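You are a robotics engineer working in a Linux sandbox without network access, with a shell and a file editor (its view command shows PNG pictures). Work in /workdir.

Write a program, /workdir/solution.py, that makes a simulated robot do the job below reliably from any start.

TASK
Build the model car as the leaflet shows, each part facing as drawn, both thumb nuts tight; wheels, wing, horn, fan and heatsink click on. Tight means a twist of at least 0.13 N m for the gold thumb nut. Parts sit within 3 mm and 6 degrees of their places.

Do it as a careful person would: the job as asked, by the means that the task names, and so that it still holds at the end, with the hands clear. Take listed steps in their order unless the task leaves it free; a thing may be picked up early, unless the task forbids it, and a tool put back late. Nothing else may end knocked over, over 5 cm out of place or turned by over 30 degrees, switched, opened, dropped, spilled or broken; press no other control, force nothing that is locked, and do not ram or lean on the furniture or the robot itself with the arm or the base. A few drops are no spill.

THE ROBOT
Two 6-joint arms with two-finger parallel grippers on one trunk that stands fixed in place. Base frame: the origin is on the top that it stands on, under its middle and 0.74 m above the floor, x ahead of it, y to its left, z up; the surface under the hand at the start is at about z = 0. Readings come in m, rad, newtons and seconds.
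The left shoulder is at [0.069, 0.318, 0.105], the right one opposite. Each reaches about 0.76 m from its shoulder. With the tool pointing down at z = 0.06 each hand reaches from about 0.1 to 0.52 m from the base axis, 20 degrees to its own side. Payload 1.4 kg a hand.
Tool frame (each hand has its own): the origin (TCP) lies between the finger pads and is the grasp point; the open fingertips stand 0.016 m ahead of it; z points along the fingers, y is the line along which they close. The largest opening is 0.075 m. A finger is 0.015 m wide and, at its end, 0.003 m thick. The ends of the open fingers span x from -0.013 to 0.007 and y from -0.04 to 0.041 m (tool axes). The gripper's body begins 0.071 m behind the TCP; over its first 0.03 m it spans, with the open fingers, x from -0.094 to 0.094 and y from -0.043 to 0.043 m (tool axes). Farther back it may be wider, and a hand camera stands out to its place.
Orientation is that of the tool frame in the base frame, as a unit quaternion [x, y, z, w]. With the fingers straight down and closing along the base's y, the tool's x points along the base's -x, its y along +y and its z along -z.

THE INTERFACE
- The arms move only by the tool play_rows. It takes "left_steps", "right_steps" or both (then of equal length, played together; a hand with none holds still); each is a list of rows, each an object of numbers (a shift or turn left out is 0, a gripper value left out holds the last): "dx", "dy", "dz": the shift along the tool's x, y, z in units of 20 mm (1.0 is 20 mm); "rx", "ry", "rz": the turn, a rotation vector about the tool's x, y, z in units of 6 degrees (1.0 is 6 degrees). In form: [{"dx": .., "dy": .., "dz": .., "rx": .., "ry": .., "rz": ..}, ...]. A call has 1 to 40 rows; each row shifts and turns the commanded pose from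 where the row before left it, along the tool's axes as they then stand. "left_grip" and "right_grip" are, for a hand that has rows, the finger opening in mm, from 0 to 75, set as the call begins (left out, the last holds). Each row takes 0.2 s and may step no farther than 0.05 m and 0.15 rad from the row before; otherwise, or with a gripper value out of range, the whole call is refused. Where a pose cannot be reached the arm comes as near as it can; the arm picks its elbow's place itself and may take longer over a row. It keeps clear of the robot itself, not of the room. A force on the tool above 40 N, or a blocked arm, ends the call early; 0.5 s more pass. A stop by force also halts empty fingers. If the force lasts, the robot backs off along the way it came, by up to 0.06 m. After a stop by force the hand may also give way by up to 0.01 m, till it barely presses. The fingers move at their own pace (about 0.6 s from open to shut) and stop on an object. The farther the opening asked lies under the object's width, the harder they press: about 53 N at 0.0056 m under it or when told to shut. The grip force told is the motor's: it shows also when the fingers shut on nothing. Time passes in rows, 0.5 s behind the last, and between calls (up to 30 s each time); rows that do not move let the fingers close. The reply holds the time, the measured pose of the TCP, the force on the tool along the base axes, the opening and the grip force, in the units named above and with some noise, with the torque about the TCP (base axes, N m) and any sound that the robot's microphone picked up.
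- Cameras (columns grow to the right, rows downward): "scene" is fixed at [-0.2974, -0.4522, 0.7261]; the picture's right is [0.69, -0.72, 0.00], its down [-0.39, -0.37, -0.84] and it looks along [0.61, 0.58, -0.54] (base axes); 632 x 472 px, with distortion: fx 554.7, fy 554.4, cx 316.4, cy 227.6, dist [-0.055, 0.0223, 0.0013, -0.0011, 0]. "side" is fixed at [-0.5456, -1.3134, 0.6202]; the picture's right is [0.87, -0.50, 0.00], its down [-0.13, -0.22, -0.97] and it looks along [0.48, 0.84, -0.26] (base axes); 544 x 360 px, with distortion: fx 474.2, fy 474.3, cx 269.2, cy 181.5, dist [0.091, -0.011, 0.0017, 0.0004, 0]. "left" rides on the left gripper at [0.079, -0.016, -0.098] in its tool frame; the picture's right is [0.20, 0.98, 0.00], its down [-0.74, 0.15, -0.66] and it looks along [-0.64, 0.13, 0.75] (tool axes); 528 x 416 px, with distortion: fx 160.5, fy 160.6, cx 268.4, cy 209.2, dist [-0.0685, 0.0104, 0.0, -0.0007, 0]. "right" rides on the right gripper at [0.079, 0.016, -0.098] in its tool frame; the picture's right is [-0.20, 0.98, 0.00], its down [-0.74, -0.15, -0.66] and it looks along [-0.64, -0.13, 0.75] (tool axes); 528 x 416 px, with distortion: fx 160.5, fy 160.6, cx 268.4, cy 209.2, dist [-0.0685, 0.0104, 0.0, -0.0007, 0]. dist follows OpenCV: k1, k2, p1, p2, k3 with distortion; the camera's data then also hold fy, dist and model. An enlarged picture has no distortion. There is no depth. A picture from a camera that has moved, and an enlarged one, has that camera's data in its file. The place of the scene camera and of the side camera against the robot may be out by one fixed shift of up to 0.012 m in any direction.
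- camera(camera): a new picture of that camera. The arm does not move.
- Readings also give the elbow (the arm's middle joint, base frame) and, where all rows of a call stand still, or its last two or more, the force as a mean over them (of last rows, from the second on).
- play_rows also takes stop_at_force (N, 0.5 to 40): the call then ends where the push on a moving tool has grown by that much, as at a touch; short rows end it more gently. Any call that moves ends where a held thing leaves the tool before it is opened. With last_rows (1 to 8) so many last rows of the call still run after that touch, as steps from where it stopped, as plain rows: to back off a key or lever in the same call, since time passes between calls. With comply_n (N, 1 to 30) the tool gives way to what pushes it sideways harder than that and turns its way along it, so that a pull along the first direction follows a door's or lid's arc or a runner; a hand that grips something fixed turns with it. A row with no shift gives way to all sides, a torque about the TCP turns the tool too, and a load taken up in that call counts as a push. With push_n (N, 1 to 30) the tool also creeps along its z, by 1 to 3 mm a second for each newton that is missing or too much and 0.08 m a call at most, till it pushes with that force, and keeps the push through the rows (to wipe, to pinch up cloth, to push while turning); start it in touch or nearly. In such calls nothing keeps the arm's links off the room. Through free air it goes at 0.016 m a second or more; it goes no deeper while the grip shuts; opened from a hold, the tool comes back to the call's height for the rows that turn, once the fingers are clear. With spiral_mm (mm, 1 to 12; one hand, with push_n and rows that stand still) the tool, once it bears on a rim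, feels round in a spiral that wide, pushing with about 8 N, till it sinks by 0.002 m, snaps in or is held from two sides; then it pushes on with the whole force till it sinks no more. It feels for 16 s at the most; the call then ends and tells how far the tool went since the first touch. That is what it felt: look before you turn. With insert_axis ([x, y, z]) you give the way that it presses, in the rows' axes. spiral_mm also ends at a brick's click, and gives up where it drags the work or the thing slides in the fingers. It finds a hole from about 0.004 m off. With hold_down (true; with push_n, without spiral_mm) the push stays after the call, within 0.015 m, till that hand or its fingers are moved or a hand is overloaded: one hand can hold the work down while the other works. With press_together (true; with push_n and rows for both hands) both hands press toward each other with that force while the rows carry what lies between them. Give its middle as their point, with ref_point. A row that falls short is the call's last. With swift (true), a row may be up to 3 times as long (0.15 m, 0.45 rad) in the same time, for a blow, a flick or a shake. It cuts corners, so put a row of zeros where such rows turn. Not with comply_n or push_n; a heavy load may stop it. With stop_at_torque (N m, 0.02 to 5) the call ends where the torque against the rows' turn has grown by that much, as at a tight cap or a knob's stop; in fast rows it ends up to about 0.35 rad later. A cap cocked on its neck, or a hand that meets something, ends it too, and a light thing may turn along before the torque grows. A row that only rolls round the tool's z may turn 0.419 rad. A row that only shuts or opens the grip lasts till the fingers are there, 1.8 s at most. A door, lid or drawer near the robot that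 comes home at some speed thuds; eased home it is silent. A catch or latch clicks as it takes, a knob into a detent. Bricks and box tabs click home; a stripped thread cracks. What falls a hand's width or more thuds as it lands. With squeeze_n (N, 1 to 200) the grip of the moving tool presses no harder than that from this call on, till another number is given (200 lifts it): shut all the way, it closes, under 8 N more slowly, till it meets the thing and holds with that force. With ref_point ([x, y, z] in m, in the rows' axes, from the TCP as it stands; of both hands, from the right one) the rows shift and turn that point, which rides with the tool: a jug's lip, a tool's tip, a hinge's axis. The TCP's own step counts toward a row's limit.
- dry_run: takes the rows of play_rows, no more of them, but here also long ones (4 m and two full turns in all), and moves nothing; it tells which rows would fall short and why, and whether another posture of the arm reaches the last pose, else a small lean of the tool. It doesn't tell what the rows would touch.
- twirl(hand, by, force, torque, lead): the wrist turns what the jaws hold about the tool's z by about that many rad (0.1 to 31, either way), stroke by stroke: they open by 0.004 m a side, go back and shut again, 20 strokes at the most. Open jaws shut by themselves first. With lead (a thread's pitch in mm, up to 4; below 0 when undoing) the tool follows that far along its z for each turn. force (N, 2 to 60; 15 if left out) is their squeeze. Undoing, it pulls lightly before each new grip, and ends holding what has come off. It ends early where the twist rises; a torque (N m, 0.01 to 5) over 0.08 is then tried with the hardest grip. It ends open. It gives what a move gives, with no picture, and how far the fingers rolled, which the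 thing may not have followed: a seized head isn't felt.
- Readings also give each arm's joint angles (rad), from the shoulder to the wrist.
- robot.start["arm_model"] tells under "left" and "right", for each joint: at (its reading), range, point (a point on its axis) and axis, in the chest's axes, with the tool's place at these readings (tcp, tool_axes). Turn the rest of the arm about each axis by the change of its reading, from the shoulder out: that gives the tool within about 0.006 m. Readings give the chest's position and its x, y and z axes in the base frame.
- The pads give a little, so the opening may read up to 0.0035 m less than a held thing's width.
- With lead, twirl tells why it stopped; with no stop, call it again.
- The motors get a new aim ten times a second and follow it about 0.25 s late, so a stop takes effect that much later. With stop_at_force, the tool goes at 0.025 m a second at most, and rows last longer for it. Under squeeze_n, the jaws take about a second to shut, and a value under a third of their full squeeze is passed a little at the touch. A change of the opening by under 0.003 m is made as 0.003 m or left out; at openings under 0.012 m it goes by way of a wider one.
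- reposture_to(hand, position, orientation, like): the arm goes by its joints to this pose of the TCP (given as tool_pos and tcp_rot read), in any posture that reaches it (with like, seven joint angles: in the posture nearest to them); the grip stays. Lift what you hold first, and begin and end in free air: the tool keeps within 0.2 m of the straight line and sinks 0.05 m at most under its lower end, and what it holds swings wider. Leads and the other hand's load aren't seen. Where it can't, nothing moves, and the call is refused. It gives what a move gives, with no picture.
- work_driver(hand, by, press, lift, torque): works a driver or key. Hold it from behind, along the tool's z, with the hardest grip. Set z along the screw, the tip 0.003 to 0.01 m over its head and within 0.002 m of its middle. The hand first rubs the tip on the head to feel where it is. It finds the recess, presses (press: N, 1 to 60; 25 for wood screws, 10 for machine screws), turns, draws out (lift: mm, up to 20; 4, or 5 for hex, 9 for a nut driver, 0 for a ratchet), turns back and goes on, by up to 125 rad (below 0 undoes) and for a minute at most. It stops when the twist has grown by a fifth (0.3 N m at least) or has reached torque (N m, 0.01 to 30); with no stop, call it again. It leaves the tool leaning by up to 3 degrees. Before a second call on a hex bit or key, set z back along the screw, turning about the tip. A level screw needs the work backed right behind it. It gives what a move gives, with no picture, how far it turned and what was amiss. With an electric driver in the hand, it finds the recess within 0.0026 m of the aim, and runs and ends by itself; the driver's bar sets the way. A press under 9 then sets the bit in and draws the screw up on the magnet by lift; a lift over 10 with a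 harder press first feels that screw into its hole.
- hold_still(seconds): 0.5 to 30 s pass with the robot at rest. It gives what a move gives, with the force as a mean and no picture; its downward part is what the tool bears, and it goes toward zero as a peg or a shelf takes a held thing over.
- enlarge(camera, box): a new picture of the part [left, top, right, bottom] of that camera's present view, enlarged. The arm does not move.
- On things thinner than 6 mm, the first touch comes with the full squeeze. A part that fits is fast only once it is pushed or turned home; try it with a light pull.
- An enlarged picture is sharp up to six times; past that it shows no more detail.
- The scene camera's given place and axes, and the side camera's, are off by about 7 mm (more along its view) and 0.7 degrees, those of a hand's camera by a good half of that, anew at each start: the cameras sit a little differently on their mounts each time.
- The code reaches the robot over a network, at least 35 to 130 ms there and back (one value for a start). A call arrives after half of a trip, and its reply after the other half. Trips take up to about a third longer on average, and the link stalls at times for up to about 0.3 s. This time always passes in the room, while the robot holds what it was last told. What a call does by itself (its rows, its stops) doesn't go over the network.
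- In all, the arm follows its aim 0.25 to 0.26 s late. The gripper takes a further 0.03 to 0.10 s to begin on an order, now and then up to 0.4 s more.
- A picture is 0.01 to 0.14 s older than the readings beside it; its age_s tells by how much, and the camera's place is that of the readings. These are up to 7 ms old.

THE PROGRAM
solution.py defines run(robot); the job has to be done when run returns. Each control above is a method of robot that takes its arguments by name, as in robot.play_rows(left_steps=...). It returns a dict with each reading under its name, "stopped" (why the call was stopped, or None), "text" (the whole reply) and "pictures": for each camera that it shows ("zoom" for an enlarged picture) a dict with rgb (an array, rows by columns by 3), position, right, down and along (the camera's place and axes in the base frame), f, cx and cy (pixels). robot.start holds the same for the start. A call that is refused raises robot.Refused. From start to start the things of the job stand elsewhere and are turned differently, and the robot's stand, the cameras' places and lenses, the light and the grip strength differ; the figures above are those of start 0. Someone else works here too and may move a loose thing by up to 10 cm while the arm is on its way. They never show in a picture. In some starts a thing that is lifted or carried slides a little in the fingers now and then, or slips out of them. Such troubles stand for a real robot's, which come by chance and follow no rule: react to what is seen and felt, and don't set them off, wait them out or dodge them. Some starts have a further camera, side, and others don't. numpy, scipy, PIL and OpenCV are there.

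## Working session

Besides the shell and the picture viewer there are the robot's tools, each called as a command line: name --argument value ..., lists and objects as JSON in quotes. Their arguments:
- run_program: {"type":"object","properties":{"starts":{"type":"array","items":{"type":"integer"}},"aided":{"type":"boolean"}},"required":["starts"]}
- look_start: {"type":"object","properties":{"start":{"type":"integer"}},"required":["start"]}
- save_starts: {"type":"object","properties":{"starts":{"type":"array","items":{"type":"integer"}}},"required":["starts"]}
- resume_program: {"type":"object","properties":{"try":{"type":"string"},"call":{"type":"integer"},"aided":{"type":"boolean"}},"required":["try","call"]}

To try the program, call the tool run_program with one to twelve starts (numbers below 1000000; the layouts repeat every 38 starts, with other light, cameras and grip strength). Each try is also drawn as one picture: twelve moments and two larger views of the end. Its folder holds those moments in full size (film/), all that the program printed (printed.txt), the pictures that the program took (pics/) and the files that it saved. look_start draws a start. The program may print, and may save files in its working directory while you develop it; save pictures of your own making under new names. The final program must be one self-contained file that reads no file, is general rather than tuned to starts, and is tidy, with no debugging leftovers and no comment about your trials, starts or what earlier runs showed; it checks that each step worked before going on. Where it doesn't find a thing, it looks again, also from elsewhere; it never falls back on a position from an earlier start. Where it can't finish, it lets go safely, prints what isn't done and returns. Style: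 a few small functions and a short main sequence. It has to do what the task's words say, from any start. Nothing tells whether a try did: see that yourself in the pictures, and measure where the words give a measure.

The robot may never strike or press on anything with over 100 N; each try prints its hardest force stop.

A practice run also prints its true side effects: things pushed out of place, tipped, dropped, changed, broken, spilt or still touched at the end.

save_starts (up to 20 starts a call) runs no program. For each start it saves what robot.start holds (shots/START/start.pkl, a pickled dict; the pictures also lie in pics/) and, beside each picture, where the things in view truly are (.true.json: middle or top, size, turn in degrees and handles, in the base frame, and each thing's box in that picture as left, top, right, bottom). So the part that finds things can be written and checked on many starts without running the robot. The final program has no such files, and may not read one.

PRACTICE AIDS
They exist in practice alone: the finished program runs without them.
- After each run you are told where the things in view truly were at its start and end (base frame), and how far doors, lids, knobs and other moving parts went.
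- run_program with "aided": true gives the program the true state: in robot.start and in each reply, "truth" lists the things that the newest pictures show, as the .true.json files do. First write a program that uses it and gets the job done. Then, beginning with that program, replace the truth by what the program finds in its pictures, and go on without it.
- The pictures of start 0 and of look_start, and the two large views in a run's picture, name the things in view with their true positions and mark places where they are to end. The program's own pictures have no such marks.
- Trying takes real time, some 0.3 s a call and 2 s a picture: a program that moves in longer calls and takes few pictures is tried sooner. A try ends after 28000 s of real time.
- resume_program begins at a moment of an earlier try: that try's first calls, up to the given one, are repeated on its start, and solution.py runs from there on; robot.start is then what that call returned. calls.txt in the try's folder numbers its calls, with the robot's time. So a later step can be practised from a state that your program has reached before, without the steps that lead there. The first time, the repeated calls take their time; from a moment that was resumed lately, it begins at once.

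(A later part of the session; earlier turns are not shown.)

```bash
cd /workdir && cat dev/src/40_vision* dev/src/45_dev* dev/src/50_arm*
```

```text
# ---------------------------------------------------------------- pictures

class Picture:
    """One picture with its lens and the camera's pose in the world."""

    def __init__(self, data, pose):
        self.pose, self.lens = pose, np.array(data.get("dist", np.zeros(5)), float)
        self.focal = np.array([data["f"], data.get("fy", data["f"])])
        self.centre = np.array([data["cx"], data["cy"]]) - 0.5
        self.rgb, self.size, self.blurred = data["rgb"], np.array(data["rgb"].shape[1::-1]), (None, None)

    def pixels(self, points):
        local = (points - self.pose[:3, 3]) @ self.pose[:3, :3]
        flat = local[..., :2] / np.maximum(local[..., 2:], 1)
        if self.lens.any():
            (k1, k2, p1, p2, _), r2 = self.lens, (flat ** 2).sum(-1, keepdims=True)
            flat = flat * (1 + k1 * r2 + k2 * r2 ** 2 + 2 * (flat @ [p2, p1])[..., None]) + r2 * [p2, p1]
        return np.clip(flat * self.focal + self.centre, -1e4, 1e4)

    def rays(self, pixels):
        matrix = np.r_[np.c_[np.diag(self.focal), self.centre], [[0, 0, 1]]]
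        flat = cv2.undistortPointsIter(np.reshape(pixels, (-1, 1, 2)).astype(float), matrix, self.lens, None, None,
                                       (cv2.TERM_CRITERIA_COUNT, 20, 0))[:, 0]
        return np.c_[flat, np.ones(len(flat))] @ self.pose[:3, :3].T

    def on_level(self, pixels, height):
        rays = self.rays(pixels)
        return self.pose[:3, 3] + rays * (height - self.pose[2, 3]) / np.minimum(rays[:, 2:], -1e-3)

    def inside(self, pixels, border=2):
        return ((pixels > border) & (pixels < self.size - 1 - border)).all(-1)

    def tones(self, blur=0.6):
        if self.blurred[0] != blur:
            self.blurred = blur, np.log(cv2.GaussianBlur(self.rgb.astype(np.float32), (0, 0), blur) + 15)
        return self.blurred[1]


def sample(image, pixels):
    pixels = pixels.astype(np.float32)
    return cv2.remap(image, pixels[..., 0], pixels[..., 1], cv2.INTER_LINEAR, borderMode=cv2.BORDER_REPLICATE)


def edge_points(body, eye, spacing):
    """Points and tangents, in the body's frame, along the edges that face the eye."""
    ends = []
    for solid in body.solids:
        facing = (solid.normals @ eye > solid.levels)[solid.sides]
        ends.append(solid.ends[np.where(solid.smooth, facing[:, 0] != facing[:, 1], facing.any(1))])
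    ends = np.concatenate(ends)
    spans = ends[:, 1] - ends[:, 0]
    marks = np.r_[0, np.cumsum(norm(spans, axis=1) / norm(ends.mean(1) - eye, axis=1))]
    places = np.arange(spacing / 2, marks[-1], spacing)
    k = np.searchsorted(marks, places) - 1
    return ends[k, 0] + spans[k] * ((places - marks[k]) / np.diff(marks)[k])[:, None], unit(spans[k])


class Outline:
    """The edges that a thing at some pose should show in a picture, and the change of colour across each."""

    def __init__(self, picture, body, pose, others=(), spacing=4.0):
        eye = picture.pose[:3, 3]
        local, tangents = edge_points(body, carry(inv(pose), [eye])[0], spacing / picture.focal[0])
        keep = picture.inside(picture.pixels(carry(pose, local)), 4)
        local, tangents = local[keep], tangents[keep] @ pose[:3, :3].T
        rays = carry(pose, local) - eye
        aside = unit(np.cross(rays, tangents)) * norm(rays, axis=1)[:, None] / picture.focal[0]
        scene = [(body, pose), *others]
        reach, paints, normals = (np.split(part, 3) for part in cast(scene, eye, np.r_[rays, rays + aside, rays - aside]))
        change = contrast(paints[1], paints[2])
        alike = ((normals[1] * normals[2]).sum(1) > 0.8) & (paints[1] == paints[2])
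        keep = (reach[0] > 1 - 0.4 / norm(rays, axis=1)) & ~alike
        keep &= (np.minimum(reach[1], reach[2]) > 1 - 12 / norm(rays, axis=1)) & (paints[1] != "skip") & (paints[2] != "skip")
        self.picture, self.local, self.change = picture, local[keep], change[keep]
        points, plain = carry(pose, self.local), ~self.change.any(1)
        self.pixels, self.counts = picture.pixels(points), np.where(plain, min(1, 0.6 * (~plain).sum() / (plain.sum() + 1) + 0.1), 1)
        along = unit(picture.pixels(points + 0.1 * tangents[keep]) - self.pixels)[:, ::-1] * (1, -1)
        self.normals = along * np.sign(((picture.pixels(points + aside[keep]) - self.pixels) * along).sum(1))[:, None]

    def offsets(self, pose):
        """How far each edge lies from its first place, across itself, with the thing at that pose."""
        return ((self.picture.pixels(carry(pose, self.local)) - self.pixels) * self.normals).sum(-1)

    def evidence(self, pitch, half):
        """How much the picture looks like each edge, at steps of so many pixels across it."""
        places = np.arange(-half - 1, half + 2) * pitch
        lines = self.pixels[:, None] + self.normals[:, None] * places[:, None]
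        tones, side = self.picture.tones(0.6 * pitch), self.normals[:, None, ::-1] * (pitch, -pitch)
        tones = sum(sample(tones, lines + k * side) for k in (-1, 0, 1)) / 3
        return places[1:-1], self.strength(tones[:, 2:] - tones[:, :-2]) * self.picture.inside(lines[:, 1:-1], 1)

    def strength(self, slope):
        expected = np.maximum(np.einsum("nsc,nc->ns", slope, self.change), 0)
        return np.where(self.change.any(1)[:, None], expected, 0.6 * norm(slope, axis=2))


def clearness(strength):
    return strength ** 2 / (strength ** 2 + 0.15 ** 2)


def contrast(paints, other_paints):
    """The direction in which the colour changes between paints; zero where it can't be told."""
    names, index = np.unique(np.r_[paints, other_paints], return_inverse=True)
    first, second = np.split(np.log(np.array([PAINTS[name] for name in names], float).reshape(-1, 3) + 15)[index], 2)
    light = (first - second).mean(1, keepdims=True)
    change = np.nan_to_num(first - second - np.clip(light, -0.5, 0.5))
    return unit(change) * (norm(change, axis=1, keepdims=True) > 0.2)


def peaks(places, strength):
    """Places and weights of the clear maxima along each line."""
    before, here, after = strength[:, :-2], strength[:, 1:-1], strength[:, 2:]
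    top = (here > before) & (here >= after)
    nudge = np.where(top, (after - before) / (2 * (2 * here - before - after) + 1e-9), 0)
    return places[1:-1] + nudge * (places[1] - places[0]), top * clearness(here)


def fit(picture, body, pose, prior, others=(), pitches=(2, 1), spacing=4.0):
    """Moves a thing till its edges match the picture. Gives its pose, what the picture tells about each
    small motion in its own frame, and the share of edges that were found."""
    guess, trust, told, share = pose, inv(prior), np.zeros((6, 6)), 0.0
    probes = np.diag([0.1] * 3 + [0.001] * 3)
    for pitch in pitches:
        outline = Outline(picture, body, pose, others, spacing * max(1, pitch / 2))
        if len(outline.local) < 12:
            return guess, np.zeros((6, 6)), 0.0
        places, weights = peaks(*outline.evidence(pitch, 9))
        slopes = (outline.offsets(pose @ motion(probes)) / probes.diagonal()[:, None]).T
        noise = max(1, outline.counts.sum() / 25) * (0.5 * pitch) ** 2
        for width in pitch * np.array([4, 3, 3, 2, 2, 1.5, 1.5, 1, 1, 0.8, 0.8]):
            misses = places - outline.offsets(pose)[:, None]
            votes = weights * np.exp(-0.5 * (misses / width) ** 2)
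            votes *= outline.counts[:, None] / (votes.sum(1, keepdims=True) + 0.15)
            told = slopes.T @ (slopes * votes.sum(1, keepdims=True)) / noise
            pull = slopes.T @ (votes * misses).sum(1) / noise - trust @ step_of(inv(guess) @ pose)
            pose = pose @ motion(np.linalg.solve(told + trust, pull))
        share = np.average((weights * (np.abs(misses) < 1.2 * pitch)).max(1), weights=outline.counts)
    return pose, told, share


def search(picture, body, poses, radius, others=()):
    """Slides a thing level, by up to that radius, from each of these poses to where its edges match best."""
    eye, middle = picture.pose[:3, 3], body.middle
    scale = picture.focal[0] / ((carry(poses[0], [middle])[0] - eye) @ picture.pose[:3, 2])
    pitch = max(1.0, scale * max(radius / 12, np.median(body.high - body.low) / 25))
    tones = cv2.resize(picture.tones(0.7 * pitch), None, fx=1 / pitch, fy=1 / pitch, interpolation=cv2.INTER_AREA)
    slopes = np.pad(np.gradient(2 * tones, axis=(1, 0)), ((0, 0), (16, 16), (16, 16), (0, 0)))
    half = min(14, int(radius * scale / pitch) + 1)
    steps = np.array(list(itertools.product(range(-half, half + 1), repeat=2)))
    found = []
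    for pose in poses:
        outline = Outline(picture, body, pose, others, 2.5 * pitch)
        if len(outline.local) >= 12:
            u, v = ((outline.pixels[:, None] + 0.5) // pitch + steps + 16).astype(int).transpose(2, 0, 1)
            slope = slopes[0, v, u] * outline.normals[:, :1, None] + slopes[1, v, u] * outline.normals[:, 1:, None]
            scores = np.average(clearness(outline.strength(slope)), 0, outline.counts)
            point = carry(pose, [middle])
            there = picture.on_level(picture.pixels(point) + pitch * steps[scores.argmax()], point[0, 2])
            found.append((scores.max(), shift(*(there - point)[0]) @ pose))
    return sorted(found, key=lambda entry: -entry[0])


import time, os, pickle  #DEV
np.set_printoptions(precision=2, suppress=True, linewidth=220)  #DEV
DEG, DEVS = np.array([1, 1, 1, 57.296, 57.296, 57.296]), dict(n=0, t=0, calls=0, file=None, save=True)  #DEV
def log(*a):  #DEV
    if DEVS["file"] is None: DEVS["file"] = open("log.txt", "w") if "runs" in os.getcwd() else __import__("sys").stdout  #DEV
    print(f"[{DEVS['calls']} t{DEVS['t']:.0f} c{time.process_time():.0f}]", *[round(float(x), 2) if isinstance(x, (float, np.floating)) else x for x in a], file=DEVS["file"], flush=True)  #DEV
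def show(tag, picture, body=None, pose=None, others=(), more=()):  #DEV
    if not DEVS["save"]: return  #DEV
    im = (255 * (picture.rgb[..., ::-1] / 255.) ** .75).astype(np.uint8).copy()  #DEV
    for (b, p, ot), col in zip(([(body, pose, others)] if body else []) + list(more), [(0, 255, 0), (255, 0, 255), (0, 255, 255)] * 9):  #DEV
        o = Outline(picture, b, p, ot, 4)  #DEV
        for u in o.pixels: im[int(round(u[1])), int(round(u[0]))] = col  #DEV
    DEVS["n"] += 1; name = f"v{DEVS['n']:03d}_{tag}".replace(" ", "_"); cv2.putText(im, name, (3, 12), 0, .42, (0, 255, 255), 1); cv2.imwrite(name + ".jpg", im, [1, 92])  #DEV
    pickle.dump(dict(png=cv2.imencode(".png", picture.rgb)[1], pose=picture.pose, lens=picture.lens, focal=picture.focal, centre=picture.centre, at=pose, extra=[(k if k else b, q) for b, q in others for k in [{id(TABLE): 'TABLE', id(CHASSIS): 'CHASSIS', id(RACKS): 'RACKS', id(ROOM): 'ROOM'}.get(id(b), getattr(b, 'name', None))]]), open(name + ".pkl", "wb"))  #DEV
def note_reply(arm, options, before=None, chunk=None):  #DEV
    if DEVS['save'] and before is not None: pickle.dump(dict(call=DEVS['calls'], arm=arm.name, before=before, cmd=solve(chunk), q=arm.q, options=options, load=arm.load and arm.load.name, force=arm.reply[arm.name + '_contact_force'], stopped=arm.reply['stopped']), open('trace.pkl', 'ab'))  #DEV
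    r = arm.reply; DEVS["t"] = r["time_s"]  #DEV
    odd = [l for l in r["text"].split("\n") if l and not l.startswith(("left_", "right_", "time_s", "chest", "left joints", "right joints"))]  #DEV
    if odd or r["stopped"]: log("  NOTE", arm.name, r["stopped"], odd, "F", r[arm.name + "_contact_force"])  #DEV
def note_settle(arm, goal):  #DEV
    if DEVS.get("settle"): log("    settle", (arm.tool - goal)[:3, 3], gap(arm.tool, goal)[1])  #DEV
def checkpoint(cell, tag):  #DEV
    if DEVS["save"]: pickle.dump(cell, open(f"ck{DEVS['calls']:04d}_{tag}.pkl".replace(" ", "_"), "wb"))  #DEV
# ---------------------------------------------------------------- the arms

FINGER = [(16, -1, 7, -0.2, 2.9), (-7.2, -24.5, 6, 0.3, 7.1), (-55.6, -69, 7.8, 3.9, 25.3)]  # z, x from, x to, y from, y to
PALM = box(-44, 0, 104, 118, -86, -56, "skip") + rod(-44, 0, 32, -185, -86, "skip")
WRIST_BALLS = np.array([(-65, 0, 0, 46), (0, 0, -20, 42), (-40, 0, -60, 46), (0, 0, -74, 48)])
FORE_BALLS = np.array([(0, 0, 0, 55), (-35, 0, 45, 55), (-25, 0, 100, 48), (-15, 0, 150, 45), (-8, 0, 200, 45)])
UPPER_BALLS = np.array([(0, 0, 150, 45), (0, 0, 210, 48)])
HOME = np.array([0, -0.6, 1.3, 1.15, 0, 0])
FLAWS = np.r_[25, 20, 10, rad([0.6, 1, 1.5]), 1.5, 1, 2.5, rad([0.5] * 3), rad([0.7, 0.7, 4, 0.8, 2.5]), rad([0.3, 0.2, 0.3, 0.3])]
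BASE, HAND, OFFSETS, SAGGING = slice(0, 6), slice(6, 12), slice(12, 17), slice(17, 21)
SAG, PLAY, JITTER = rad([0.45, 0.05, 0.3, -0.4]), rad(0.12), spread(0.3, 0.3, 0.3, 0.08, 0.08, 0.08)


def fingers(opening, paint="skip"):
    rings = [np.array([(x0, y0, z), (x1, y0, z), (x1, y1, z), (x0, y1, z)]) + (0, opening / 2, 0) for z, x0, x1, y0, y1 in FINGER]
    return [Solid(a * (1, side, 1), b * (1, side, 1), paint) for a, b in zip(rings, rings[1:]) for side in (1, -1)]


def hand_balls():
    """Balls that fill the hand: x, y, z, radius, and how each follows the opening."""
    balls = []
    for z in 14.4, 10, 4, -3, -12, -23, -36, -50:
        x0, x1, y0, y1 = (np.interp(-z, -np.array(FINGER)[:, 0], np.array(FINGER)[:, k]) for k in range(1, 5))
        radius = (y1 - y0) / 2
        for x in np.linspace(x0 + radius, x1 - radius, 2 + int((x1 - x0) / (3 * radius + 3))):
            balls += [(x, side * (y0 + radius), z, radius + 0.03 * (14 - z), side / 2) for side in (1, -1)]
    balls += [(x, y, -74, 18, 0) for x in (-83, -57, -32, -7) for y in (-32, 0, 32)]
    balls += [(-44, 0, z, 35, 0) for z in (-105, -140)] + [(83, 0, -103, 22, 0), (50, 0, -118, 19, 0), (15, 0, -118, 19, 0)]
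    return np.array(balls)


def camera_pose(data):
    pose = shift(*1000 * np.asarray(data["position"]))
    pose[:3, :3] = Rotation.from_matrix(np.c_[data["right"], data["down"], data["along"]]).as_matrix()
    return pose


class Arm:
    """One arm. Its readings are off, so it keeps a model of its flaws that it learns from pictures of the chassis."""

    def __init__(self, robot, name):
        self.robot, self.name, self.sign = robot, name, np.array([-1, 1, 1, 1, -1, -1] if name == "left" else [1] * 6)
        axes = 1000 * (np.array(robot.start["arm_model"][name]["point"]) + robot.start["chest position"])
        self.foot = self.base = shift(*axes[0, :2], axes[1, 2])
        self.trim = HERE
        self.q, self.slack, self.load, self.grasp = np.zeros(6), 0.0, None, None
        self.take(robot.start)
        self.command, self.opening = self.reading, self.width
        self.mount = inv(self.foot @ self.reading) @ camera_pose(robot.start["pictures"][name])
        self.lens = {key: value for key, value in robot.start["pictures"][name].items()}
        self.flaws, self.doubt, self.sightings, self.white = np.zeros(len(FLAWS)), np.diag(FLAWS ** 2), [], None
        self.balls = hand_balls()
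        self.balls[-3:, 1] = self.mount[1, 3] * np.array([1, 0.6, 0.3])

    def take(self, reply):
        """Takes over the readings of a reply."""
        angles = (np.array(reply[self.name + "_joint angles"])[[0, 1, 3, 4, 5, 6]] - [0, 0, 0, 0, np.pi / 2, 0]) * self.sign
        self.reading = links(angles)[3]
        self.reading[:3, 3] = 1000 * np.array(reply[self.name + "_tool_pos"]) - self.foot[:3, 3]
        q = solve(self.reading)
        q = q if np.abs(q - angles).max() < 0.004 else angles
        self.slack, self.q = np.clip(self.slack - (q[0] - self.q[0]), -PLAY, PLAY), q
        self.reply, self.width = reply, 1000 * reply[self.name + "_width"]

    # ---- where things truly are

    @staticmethod
    def errors(q, flaws):
        """True joint angles less their readings: fixed offsets, and the sag under the arm's weight."""
        upper, fore, wrist, tool = links(q)
        elbow, heel, hand = (norm(frame[..., :2, 3], axis=-1) for frame in (fore, wrist @ shift(z=-WRIST), tool @ shift(-44, 0, -90)))
        loads = np.stack([(hand + 0.8 * heel + 0.8 * elbow) / 1000, (hand + 0.8 * heel - 1.8 * elbow) / 500, (hand - heel) / 150,
                          np.sin(q[..., 4])], -1)
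        return np.r_[0, flaws[OFFSETS]] + loads * (SAG + flaws[SAGGING]) @ np.eye(4, 6, 1)

    def frames(self, q, flaws=None):
        """The links and the tool in the world, at these readings."""
        flaws = self.flaws if flaws is None else flaws
        *frames, tool = (self.trim @ self.base @ motion(flaws[BASE]) @ frame for frame in links(q + self.errors(q, flaws)))
        return *frames, tool @ motion(flaws[HAND])

    def joints(self, tool):
        """The readings at which the tool is truly at these poses; NaN where it can't get."""
        true = solve(inv(self.trim @ self.base @ motion(self.flaws[BASE])) @ tool @ inv(motion(self.flaws[HAND])))
        q = true - self.errors(true - np.r_[0, self.flaws[OFFSETS]], self.flaws)
        return np.where(((q > LOWEST + 0.01) & (q < HIGHEST - 0.01)).all(-1, keepdims=True), q, np.nan)

    @property
    def posture(self):
        return self.q + [self.slack, 0, 0, 0, 0, 0]

    @property
    def tool(self):
        return self.frames(self.posture)[3]

    def sensitivity(self, q):
        """How each flaw moves the camera, in the world's axes."""
        back = inv(self.frames(q)[3])
        return np.stack([step_of(self.frames(q, self.flaws + 1e-4 * probe)[3] @ back) / 1e-4 for probe in np.eye(len(FLAWS))], -1)

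    def camera_doubt(self):
        slopes, to_world = self.sensitivity(self.posture), adjoint(self.tool @ self.mount)
        return slopes @ self.doubt @ slopes.T + to_world @ JITTER @ to_world.T

    def learn(self, camera, told):
        """Adds where a picture shows the camera to be, and fits the flaws to all such pictures."""
        self.trim, to_world = HERE, adjoint(camera)
        self.sightings.append((self.posture, camera, inv(inv(told + 1e-9 * np.eye(6)) + to_world @ JITTER @ to_world.T)))
        postures, cameras, trusts = (np.array(column) for column in zip(*self.sightings))
        slopes = self.sensitivity(postures)
        for round_ in range(4):
            misses = step_of(cameras @ inv(self.frames(postures)[3] @ self.mount))
            weights = trusts / (1 + np.einsum("ni,nij,nj->n", misses, trusts, misses) / 12 * (round_ > 0))[:, None, None]
            weighted = slopes.swapaxes(1, 2) @ weights
            self.doubt = inv((weighted @ slopes).sum(0) + np.diag(FLAWS ** -2))
            self.flaws = self.flaws + self.doubt @ (np.einsum("nij,nj->i", weighted, misses) - self.flaws / FLAWS ** 2)
        self.trim = camera @ inv(self.tool @ self.mount)

    def room(self, q, scene, opening, load=np.zeros((0, 3))):
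        """How far each ball of the hand, of its load (points in the tool's frame) and of the arm stays from a scene."""
        upper, fore, wrist, tool = self.frames(q)
        hand = self.balls[:, :3] + np.multiply.outer(opening, np.outer(self.balls[:, 4], (0, 1, 0)))
        groups = [(tool, hand, self.balls[:, 3]), (tool, load, np.full(load.shape[-2], 0.5))]
        groups += [(frame, balls[:, :3], balls[:, 3]) for frame, balls in ((wrist, WRIST_BALLS), (fore, FORE_BALLS), (upper, UPPER_BALLS))]
        centres = np.concatenate([carry(frame, points) for frame, points, _ in groups], -2)
        radii, held = np.concatenate([radii for _, _, radii in groups]), len(self.balls) + load.shape[-2]
        room = clearance(scene, centres, radii)
        local = carry(inv(upper), centres[..., :held, :])
        local[..., 2] -= np.clip(local[..., 2], 0, UPPER)
        room[..., :held] = np.minimum(room[..., :held], norm(local, axis=-1) - radii[:held] - 45)
        return room

    def bulk(self):
        """The arm in its resting posture, for the other one to keep away from."""
        upper, fore, wrist, tool = self.frames(HOME)
        return [(Body(box(0, 0, 100, 100, -40, UPPER + 50, "skip")), upper), (Body(box(-20, 0, 130, 100, -50, FORE + 45, "skip")), fore),
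                (Body(box(-30, 0, 160, 90, -120, 45, "skip")), wrist), (Body(box(0, 0, 200, 130, -135, 18, "skip")), tool)]

    def hand(self):
        """What the hand hides from its own camera."""
        return Body(fingers(self.width) + PALM), self.tool

    # ---- moving

    def play(self, postures, grip=None, **options):
        """Plays rows through these readings. Tells whether they all ran."""
        poses = links(np.array(postures))[3] if len(postures) else self.command[None]
        if grip is not None:
            self.opening = options[self.name + "_grip"] = float(np.clip(grip, 0, 75))
        for chunk in np.array_split(poses, 1 + (len(poses) - 1) // 40):
            steps = step_of(inv(np.r_[[self.command], chunk[:-1]]) @ chunk) / np.repeat([20, rad(6)], 3)
            rows = [dict(zip(("dx", "dy", "dz", "rx", "ry", "rz"), map(float, step))) for step in steps]
            before = self.q  #DEV
            self.take(self.robot.play_rows(**{self.name + "_steps": rows}, **options))
            self.command = chunk[-1]
            note_reply(self, options, before, chunk)  #DEV
            if self.reply["stopped"] or "out of reach" in self.reply["text"]:
                self.command = self.reading
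                return False
        return True

    def swing(self, corners, grip=None):
        """Moves by the joints through these postures."""
        postures, last, self.trim = [], solve(self.command), HERE
        for corner in corners:
            samples = links(np.linspace(last, corner, 11))[3]
            far, turned = gap(samples[:-1], samples[1:])
            count = 1 + int(10 * max(far.max() / 32, turned.max() / 7.5))
            postures += [*np.linspace(last, corner, count + 1)[1:], corner]
            last = corner
        if not self.play(postures[:-1], grip):
            raise Trouble(f"the {self.name} arm was stopped on its way")
        self.command = self.command @ motion(0.3 * step_of(inv(self.command) @ self.reading))

    def line(self, goal, pace):
        """Postures along a straight line to a pose of the tool."""
        start = self.tool
        far, turned = gap(start, goal)
        postures = self.joints(start @ motion(np.linspace(0, step_of(inv(start) @ goal), 2 + int(max(far / pace, turned / 4)))[1:]))
        if np.isnan(postures).any():
            raise Trouble(f"the {self.name} arm can't reach that far")
        return postures

    def slide(self, goal, pace=10.0, **options):
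        return self.play(self.line(goal, pace), **options)

    def settle(self, goal, within=0.5, tries=8):
        """Nudges the command till the joints' friction has let the tool come to a pose."""
        for _ in range(tries):
            far, turned = gap(self.tool, goal)
            note_settle(self, goal)  #DEV
            if far < within and turned < 0.6 + within:
                return
            miss = self.line(goal, 100)[-1] - self.posture
            if not self.play([solve(self.command) + 0.8 * np.clip(miss, -0.02, 0.02)]):
                return

    def grip(self, opening, **options):
        self.play([], opening, **options)

    # ---- seeing

    def picture(self, point=None, radius=None):
        """A picture from the hand; with a point, an enlarged one of the ball round it."""
        camera = self.tool @ self.mount
        if point is None:
            return Picture(self.robot.camera(camera=self.name)["pictures"][self.name], camera)
        wide = Picture(self.lens, camera)
        corners = wide.pixels(point + radius * unit(np.array(list(itertools.product((-1, 0, 1), repeat=3)))))
        zoom = np.clip((wide.size / np.ptp(corners, axis=0)).min(), 1.1, 5)
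        corner = np.clip((corners.min(0) + corners.max(0) - wide.size / zoom) / 2, 0, wide.size - wide.size / zoom)
        frame = [int(value) for value in np.r_[corner, corner + wide.size / zoom]]
        return Picture(self.robot.enlarge(camera=self.name, box=frame)["pictures"]["zoom"], camera)

    def find_fingers(self):
        """Corrects the camera's place on the hand by where it sees the open fingers."""
        picture, body = self.picture(carry(self.tool, [(0, 0, -4)])[0], 42), Body(fingers(self.width, "black"))
        backdrop = (Body(box(0, 0, 2000, 2000, 200, 210, "table")), self.tool)
        guesses = [fit(picture, body, self.tool @ shift(*offset), spread(5, 5, 5, 0.03, 0.03, 0.03), [backdrop], (4, 2))[0]
                   for offset in np.r_[5 * np.eye(3), -5 * np.eye(3)]]
        pose, _, share = max((fit(picture, body, guess, spread(2, 2, 2, 0.2, 0.2, 0.2), [backdrop], (1, 1)) for guess in guesses),
                             key=lambda result: result[2])
        log("fingers", self.name, share, step_of(inv(self.tool) @ pose) * DEG); show("fingers", picture, body, pose, [backdrop])  #DEV
        if share > 0.4:
            self.mount = inv(pose) @ picture.pose
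        return share > 0.4
```

```bash
cd /workdir && cat dev/src/60_cell* dev/src/70_survey*
```

```text
# ---------------------------------------------------------------- the bench as the robot knows it

TRUNK = Body(rod(0, 0, 62, 0, 65, "skip") + rod(0, 0, 40, 65, 700, "skip"))
FOOT = Body(box(-35, 0, 84, 212, 0, 10, "skip") + box(-20, 0, 115, 84, 0, 100, "skip"))
WORKING = np.array([0, 0.45, 1.3, 1.4, 0, 0])
LIFTS = [(-8, 0, 4), (0, -10, 4), (-16, 0, 8), (-20, 12, 4), (-12, -12, 12), (-30, 10, 10), (-40, 25, 0), (-35, 0, 20)]


class Cell:
    def __init__(self, robot):
        self.robot, self.arms, self.parts = robot, [Arm(robot, "left"), Arm(robot, "right")], kit()
        self.random, self.mounts, self.busy = np.random.default_rng(0), HERE, None

    def robot_body(self):
        return [(TRUNK, self.mounts)] + [(FOOT, arm.base @ shift(*arm.flaws[:2], -arm.foot[2, 3])) for arm in self.arms]

    def scene(self, arm, *without):
        """Everything that an arm could run into or that could be in its view, but these parts."""
        other = self.arms[arm is self.arms[0]]
        parts = [(part.body, part.pose) for part in self.parts if part.pose is not None and part not in without and part is not arm.load]
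        return [(TABLE, HERE), (CHASSIS, HERE), (RACKS, HERE), (ROOM, HERE), *self.robot_body(), *other.bulk(), *parts]

    def view(self, arm, *without):
        """The scene, with the arm's own hand and load."""
        load = [(arm.load.body, arm.tool @ inv(arm.grasp))] if arm.load and arm.load not in without else []
        return self.scene(arm, *without) + [arm.hand()] + load

    def route(self, arm, goal, opening, extra=(), margin=14.0):
        """Postures by which an arm gets to a goal without touching anything."""
        scene = self.scene(arm) + list(extra)
        load = carry(inv(arm.grasp), arm.load.skin) if arm.load else np.zeros((0, 3))
        ends = np.array([arm.q, goal])
        spare, places = arm.room(ends, scene, opening, load), arm.frames(ends)[3]

        def free(start, end):
            postures = np.linspace(start, end, 3 + int(np.abs(end - start) @ (550, 550, 400, 250, 200, 130) / 20))
            far, turned = gap(places[:, None], arm.frames(postures)[3])
            allowed = np.minimum(spare, spare.min(1, keepdims=True) + 4)[:, None] - 1 + 0.2 * (far + turned)[..., None]
            return (arm.room(postures, scene, opening, load) > np.minimum(allowed.min(0), margin)).all()

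        if free(*ends):
            return [goal]
        trees = [[arm.q]], [[goal]]
        for attempt, side in itertools.product(range(150), (0, 1)):
            if attempt < len(LIFTS):
                path, step = trees[side][0], np.r_[0, rad(LIFTS[attempt]), 0, 0]
            else:
                path = trees[side][self.random.integers(len(trees[side]))]
                step = (HOME - path[-1]) * self.random.uniform(0, 0.5, 6) + self.random.normal(0, 0.15, 6)
            path = path + [np.clip(path[-1] + step, LOWEST + 0.03, HIGHEST - 0.03)]
            if free(*path[-2:]):
                trees[side].append(path)
                for other in sorted(trees[1 - side], key=lambda other: norm(other[-1] - path[-1]))[:4]:
                    if free(path[-1], other[-1]):
                        return (other + path[::-1] if side else path + other[::-1])[1:]
        raise Trouble(f"no free way for the {arm.name} arm")

    def travel(self, arm, goal, opening=None, extra=()):
        """Takes an arm to a posture, after the other has gone home."""
        other = self.arms[arm is self.arms[0]]
        if np.abs(other.q - HOME).max() > 0.1:
            other.swing(self.route(other, HOME, other.opening))
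        self.busy, width = arm, arm.width if opening is None else max(arm.width, opening)
        arm.swing(self.route(arm, goal, width, extra), opening)

    def sight(self, arm, picture, roughly=False):
        """Sets a picture's pose right by the chassis in it, and lets the arm learn from that."""
        others, guesses = [entry for entry in self.view(arm) if entry[0] is not CHASSIS], [HERE]
        if roughly:
            eye = picture.pose
            tipped = [eye @ turn("x", angle) @ inv(eye) for angle in rad([0, 3.5, -3.5])[:1 if arm.sightings else 3]]
            guesses += [pose for _, pose in search(picture, CHASSIS, tipped, 20 if arm.sightings else 45, others[:1])]
        doubt = arm.camera_doubt() * 2
        pose, told, share = max((fit(picture, CHASSIS, guess, doubt, others, (3, 2, 1) if roughly else (2, 1)) for guess in guesses),
                                key=lambda result: result[2])
        log("  sight", arm.name, share, "tcp off", step_of(inv(arm.tool) @ inv(pose) @ arm.tool) * DEG)  #DEV
        if roughly or share < 0.45: show("sight", picture, CHASSIS, pose, others)  #DEV
        if share > 0.45:
            picture.pose = inv(pose) @ picture.pose
            arm.learn(picture.pose, told)
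        return share > 0.45

    def viewpoints(self, arm, targets, reach, floor, count=25):
        """Free postures, with all of the arm above some floor, from which the hand's camera is aimed at one of these
        points; and which of the points it then sees."""
        draw, n = self.random.uniform, 1500
        aims = targets[self.random.integers(len(targets), size=n)]
        heading = np.arctan2(*(aims - arm.base[:3, 3]).T[1::-1])
        tools = turn("z", heading) @ turn("y", rad(draw(115, 195, n))) @ turn("x", rad(draw(-40, 40, n))) @ turn("z", rad(draw(-100, 100, n)))
        cameras = tools @ arm.mount
        rays = unit(np.c_[draw(-0.3, 0.3, n), draw(-0.8, -0.4, n), np.ones(n)]) * draw(*reach, (n, 1))
        tools[:, :3, 3] = aims - cameras[:, :3, 3] - np.einsum("nij,nj->ni", cameras[:, :3, :3], rays)
        postures = arm.joints(tools)
        postures = postures[~np.isnan(postures[:, 0])][:10 * count]
        scene = self.scene(arm)
        postures = postures[arm.room(postures, scene + [layer(floor)], 75).min(1, initial=20) >= 19][:count]
        hand, found = Body(fingers(75) + PALM), []
        for q in postures:
            tool = arm.frames(q)[3]
            found.append((q, visible(Picture(arm.lens, tool @ arm.mount), targets, scene + [(hand, tool)], 1.3 * reach[1])))
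        return found


def layer(height):
    """The space up to some height, to keep out of while it is not known what lies on the bench."""
    return Body(box(0, 0, 2000, 3000, 0, height, "skip")), HERE


def visible(picture, points, scene, reach):
    rays = points - picture.pose[:3, 3]
    seen = picture.inside(picture.pixels(points), 18) & (norm(rays, axis=1) < reach) & (unit(rays) @ picture.pose[:3, 2] > 0.45)
    seen[seen] = cast(scene, picture.pose[:3, 3], rays[seen])[0] > 0.99
    return seen


def chassis_in(data):
    """Where a picture shows the chassis in the base frame, and how clearly."""
    picture, table = Picture(data, camera_pose(data)), [(TABLE, shift(400))]
    guesses = [shift(x, y) for x in (280, 400) for y in range(-240, 601, 120)]
    found = [entry for guess in guesses for entry in search(picture, CHASSIS, [guess], 70, table)]
    fits = [fit(picture, CHASSIS, pose, spread(12, 12, 6, 0.6, 0.6, 2), table, (3, 2, 1)) for _, pose in sorted(found, key=lambda entry: -entry[0])[:3]]
    return max(((share, pose) for pose, _, share in fits), key=lambda entry: entry[0], default=(0, HERE))


def get_bearings(cell):
    """Folds the arms, finds the chassis, and lets each arm learn its flaws by looking at it from many postures."""
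    share, pose = chassis_in(cell.robot.start["pictures"]["scene"])
    for arm in cell.arms:
        arm.swing([arm.q + rad([0, -12, -2, 0, 0, 0]), np.r_[arm.q[0], HOME[1:]], HOME], 75)
    for camera in cell.robot.start["pictures"]:
        if share < 0.33:
            share, pose = chassis_in(cell.robot.camera(camera=camera)["pictures"][camera])
    log("chassis", share, step_of(pose) * DEG)  #DEV
    if share < 0.33:
        raise Trouble("the chassis is nowhere to be seen")
    cell.mounts = inv(shift(*pose[:2, 3]) @ turn("z", step_of(pose)[5]))
    for arm in cell.arms:
        arm.base = cell.mounts @ arm.foot
    marks = np.array([(x, y, DECK + 9.0) for x in (-45, 0, 45) for y in range(-180, 181, 45)])
    for arm in cell.arms:
        arm.base, steady = cell.mounts @ arm.foot, False
        for _ in range(12):
            floor = 85 if arm.sightings else 125
            views = cell.viewpoints(arm, marks, (190 if arm.sightings else 260, max(330, norm(arm.base[:2, 3]) - 300)), floor)
            if not views or len(arm.sightings) >= 7:
                break
            q = max(views, key=lambda view: view[1].sum() * min([2.5] + [norm((view[0] - old[0]) * (2, 1, 1, 1, 2, 1)) for old in arm.sightings]))[0]
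            cell.travel(arm, q, extra=[layer(floor - 20)])
            steady = steady or arm.find_fingers()
            cell.sight(arm, arm.picture(np.array([0, 0, DECK]), 140), roughly=len(arm.sightings) < 4)
        cell.mounts = shift(*(arm.frames(WORKING)[3] - arm.base @ links(WORKING)[3])[:2, 3]) @ cell.mounts
        log("mounts", step_of(inv(cell.mounts)) * DEG)  #DEV
        log("flaws", arm.name, arm.flaws * np.r_[DEG, DEG, [57.3] * 9])  #DEV


# ---------------------------------------------------------------- finding the parts

HUES = dict(red=(338, 368), orange=(8, 30), yellow=(30, 58), lime=(56, 90), green=(90, 175), blue=(190, 245), purple=(252, 320))
TINTS = dict(black="dark", foam="dark", gold="yellow", **{name: name for name in HUES})


def tints(rgb):
    """Which of these colours, given as shares of the bench's own, have each tint."""
    hue, saturation, value = np.moveaxis(cv2.cvtColor(rgb.astype(np.float32).reshape(1, -1, 3), cv2.COLOR_RGB2HSV)[0], -1, 0)
    strong = (saturation > 0.38) & (value > 0.12)
    masks = {name: strong & ((hue - low) % 360 < high - low) for name, (low, high) in HUES.items()}
    masks["dark"] = (value < 0.5) & (saturation < 0.45)
    return {name: mask.reshape(rgb.shape[:-1]) for name, mask in masks.items()}


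def bare_bench(picture, scene):
    """Where a picture should show nothing but the bench. Notes the colour that the bench has there."""
    grid = np.mgrid[1:picture.size[1]:4, 1:picture.size[0]:4][::-1].transpose(1, 2, 0)
    bare = (cast(scene, picture.pose[:3, 3], picture.rays(grid))[1] == "table").reshape(grid.shape[:2])
    bare = cv2.erode(cv2.resize(bare.astype(np.uint8), tuple(picture.size), interpolation=cv2.INTER_NEAREST), np.ones((5, 5))) > 0
    colours = picture.rgb[bare] if bare.sum() > 500 else picture.rgb.reshape(-1, 3)
    picture.white = np.median(colours[colours.sum(1) >= np.median(colours.sum(1))], 0)
    return bare


def suspects(picture, scene):
    """Blots of colour on the bench that nothing known accounts for: their tint and their place in the picture."""
    bare, found = bare_bench(picture, scene), []
    for tint, mask in tints(picture.rgb / picture.white).items():
        mask = cv2.morphologyEx((mask & bare).astype(np.uint8), cv2.MORPH_CLOSE, np.ones((3, 3)))
        _, _, stats, middles = cv2.connectedComponentsWithStats(mask)
        for area, pixel in zip(stats[1:, cv2.CC_STAT_AREA], middles[1:]):
            far = norm(picture.on_level(pixel, 8) - picture.pose[:3, 3])
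            if far < 520 and picture.inside(pixel, 10) and area > 5 and area * (far / picture.focal[0]) ** 2 > (150 if tint == "dark" else 25):
                found.append((tint, pixel))
    return sorted(found, key=lambda suspect: suspect[0] == "dark")


def likeness(picture, part, pose, others):
    """How well a picture has a part's colours where they should be; less if little of the part is in view."""
    corners = picture.pixels(carry(pose, part.body.corners))
    grid = np.stack(np.meshgrid(*np.linspace(corners.min(0), corners.max(0), 36).T), -1).reshape(-1, 2)
    eye, rays = picture.pose[:3, 3], picture.rays(grid)
    reach, paints, _ = cast([(part.body, pose)], eye, rays)
    shown = picture.inside(grid) & (reach < cast(others, eye, rays)[0])
    if shown.sum() < 20:
        return 0.0
    masks = tints(sample(picture.rgb, grid[shown][None])[0] / picture.white)
    proper = [masks[TINTS[paint]][k] for k, paint in enumerate(paints[shown]) if paint in TINTS]
    return np.mean(proper or 0) * min(1, masks[part.tints[-1]].mean() / 0.02) * min(1, 1.5 * shown.sum() / np.isfinite(reach).sum())


def recognise(picture, part, point, radius, others):
    """The likeliest pose of a part that lies near a point of the bench, and how well it matches."""
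    yaws = np.arange(0, 359 / len(part.folds), 360 / (24 if part.body.radius < 45 else 48))
    poses = shift(*point[:2]) @ turn("z", rad(yaws)) @ shift(*-part.body.middle[:2])
    best = 0.0, None
    for _, guess in search(picture, part.body, poses, radius, others)[:4]:
        pose, _, share = fit(picture, part.body, guess, spread(4, 4, 2, 0.3, 0.3, 8), others, (3, 2, 1), 6)
        best = max(best, (share * likeness(picture, part, pose, others), pose), key=lambda entry: entry[0])
    return best


def examine(cell, arm):
    """Looks closely at whatever the hand's camera shows that could be a missing part."""
    wide = arm.picture()
    show("wide", wide)  #DEV
    for tint, pixel in suspects(wide, cell.view(arm)):
        parts = {part.name: part for part in cell.parts if part.pose is None and tint in part.tints}.values()
        others, point = cell.view(arm), wide.on_level(pixel, 8)[0]
        if not parts or cast(others, wide.pose[:3, 3], wide.rays(pixel))[1][0] != "table":
            continue
        picture = arm.picture(point, 20 + 1.2 * max(part.body.radius for part in parts))
        bare_bench(picture, others)
        results = [(*recognise(picture, part, wide.on_level(pixel, part.body.middle[2])[0], 14 + 0.4 * part.body.radius, others), part)
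                   for part in parts]
        match, pose, part = max(results, key=lambda result: result[0])
        log("  suspect", tint, point, [(r[2].name, round(float(r[0]), 2)) for r in results], step_of(pose) * DEG if match else ""); show(f"{tint}_{part.name}_{match:.2f}", picture, part.body if match else None, pose, others)  #DEV
        if match > 0.33:
            part.pose = pose
    return wide


def survey(cell, wanted, near=None):
    """Looks over the bench, first near a point if one is given, till the wanted parts are found."""
    points = np.array([(x, y, 8.0) for x in range(-380, 341, 20) for y in range(-520, 501, 20)])
    points = points[clearance([(CHASSIS, HERE), (RACKS, HERE), (ROOM, HERE), *cell.robot_body()], points, 0) > 2]
    worth = np.where(outside(points, CHASSIS.low, CHASSIS.high) < 30, 3.0, 1.0)
    if near is not None:
        worth *= 1 + 30 * np.exp(-norm(points - near, axis=1) / 80)
    for _ in range(45):
        if all(part.pose is not None for part in wanted):
            return
        targets = cell.random.choice(len(points), 400, p=worth / worth.sum())
        views = [(seen.sum() * (1 if arm is cell.busy else 0.7), arm, q) for arm in cell.arms
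                 for q, seen in cell.viewpoints(arm, points[targets], (120, 300), 42, 20)]
        _, arm, q = max(views, key=lambda view: view[0])
        try:
            cell.travel(arm, q, 75, [layer(42)])
        except Trouble:
            continue
        seen = visible(examine(cell, arm), points, cell.view(arm), 390)
        log("view", arm.name, seen.sum(), worth[seen].sum() / worth.sum(), (worth > 0.9).sum(), [part.name for part in wanted if part.pose is None])  #DEV
        worth[seen] *= 0.03
```

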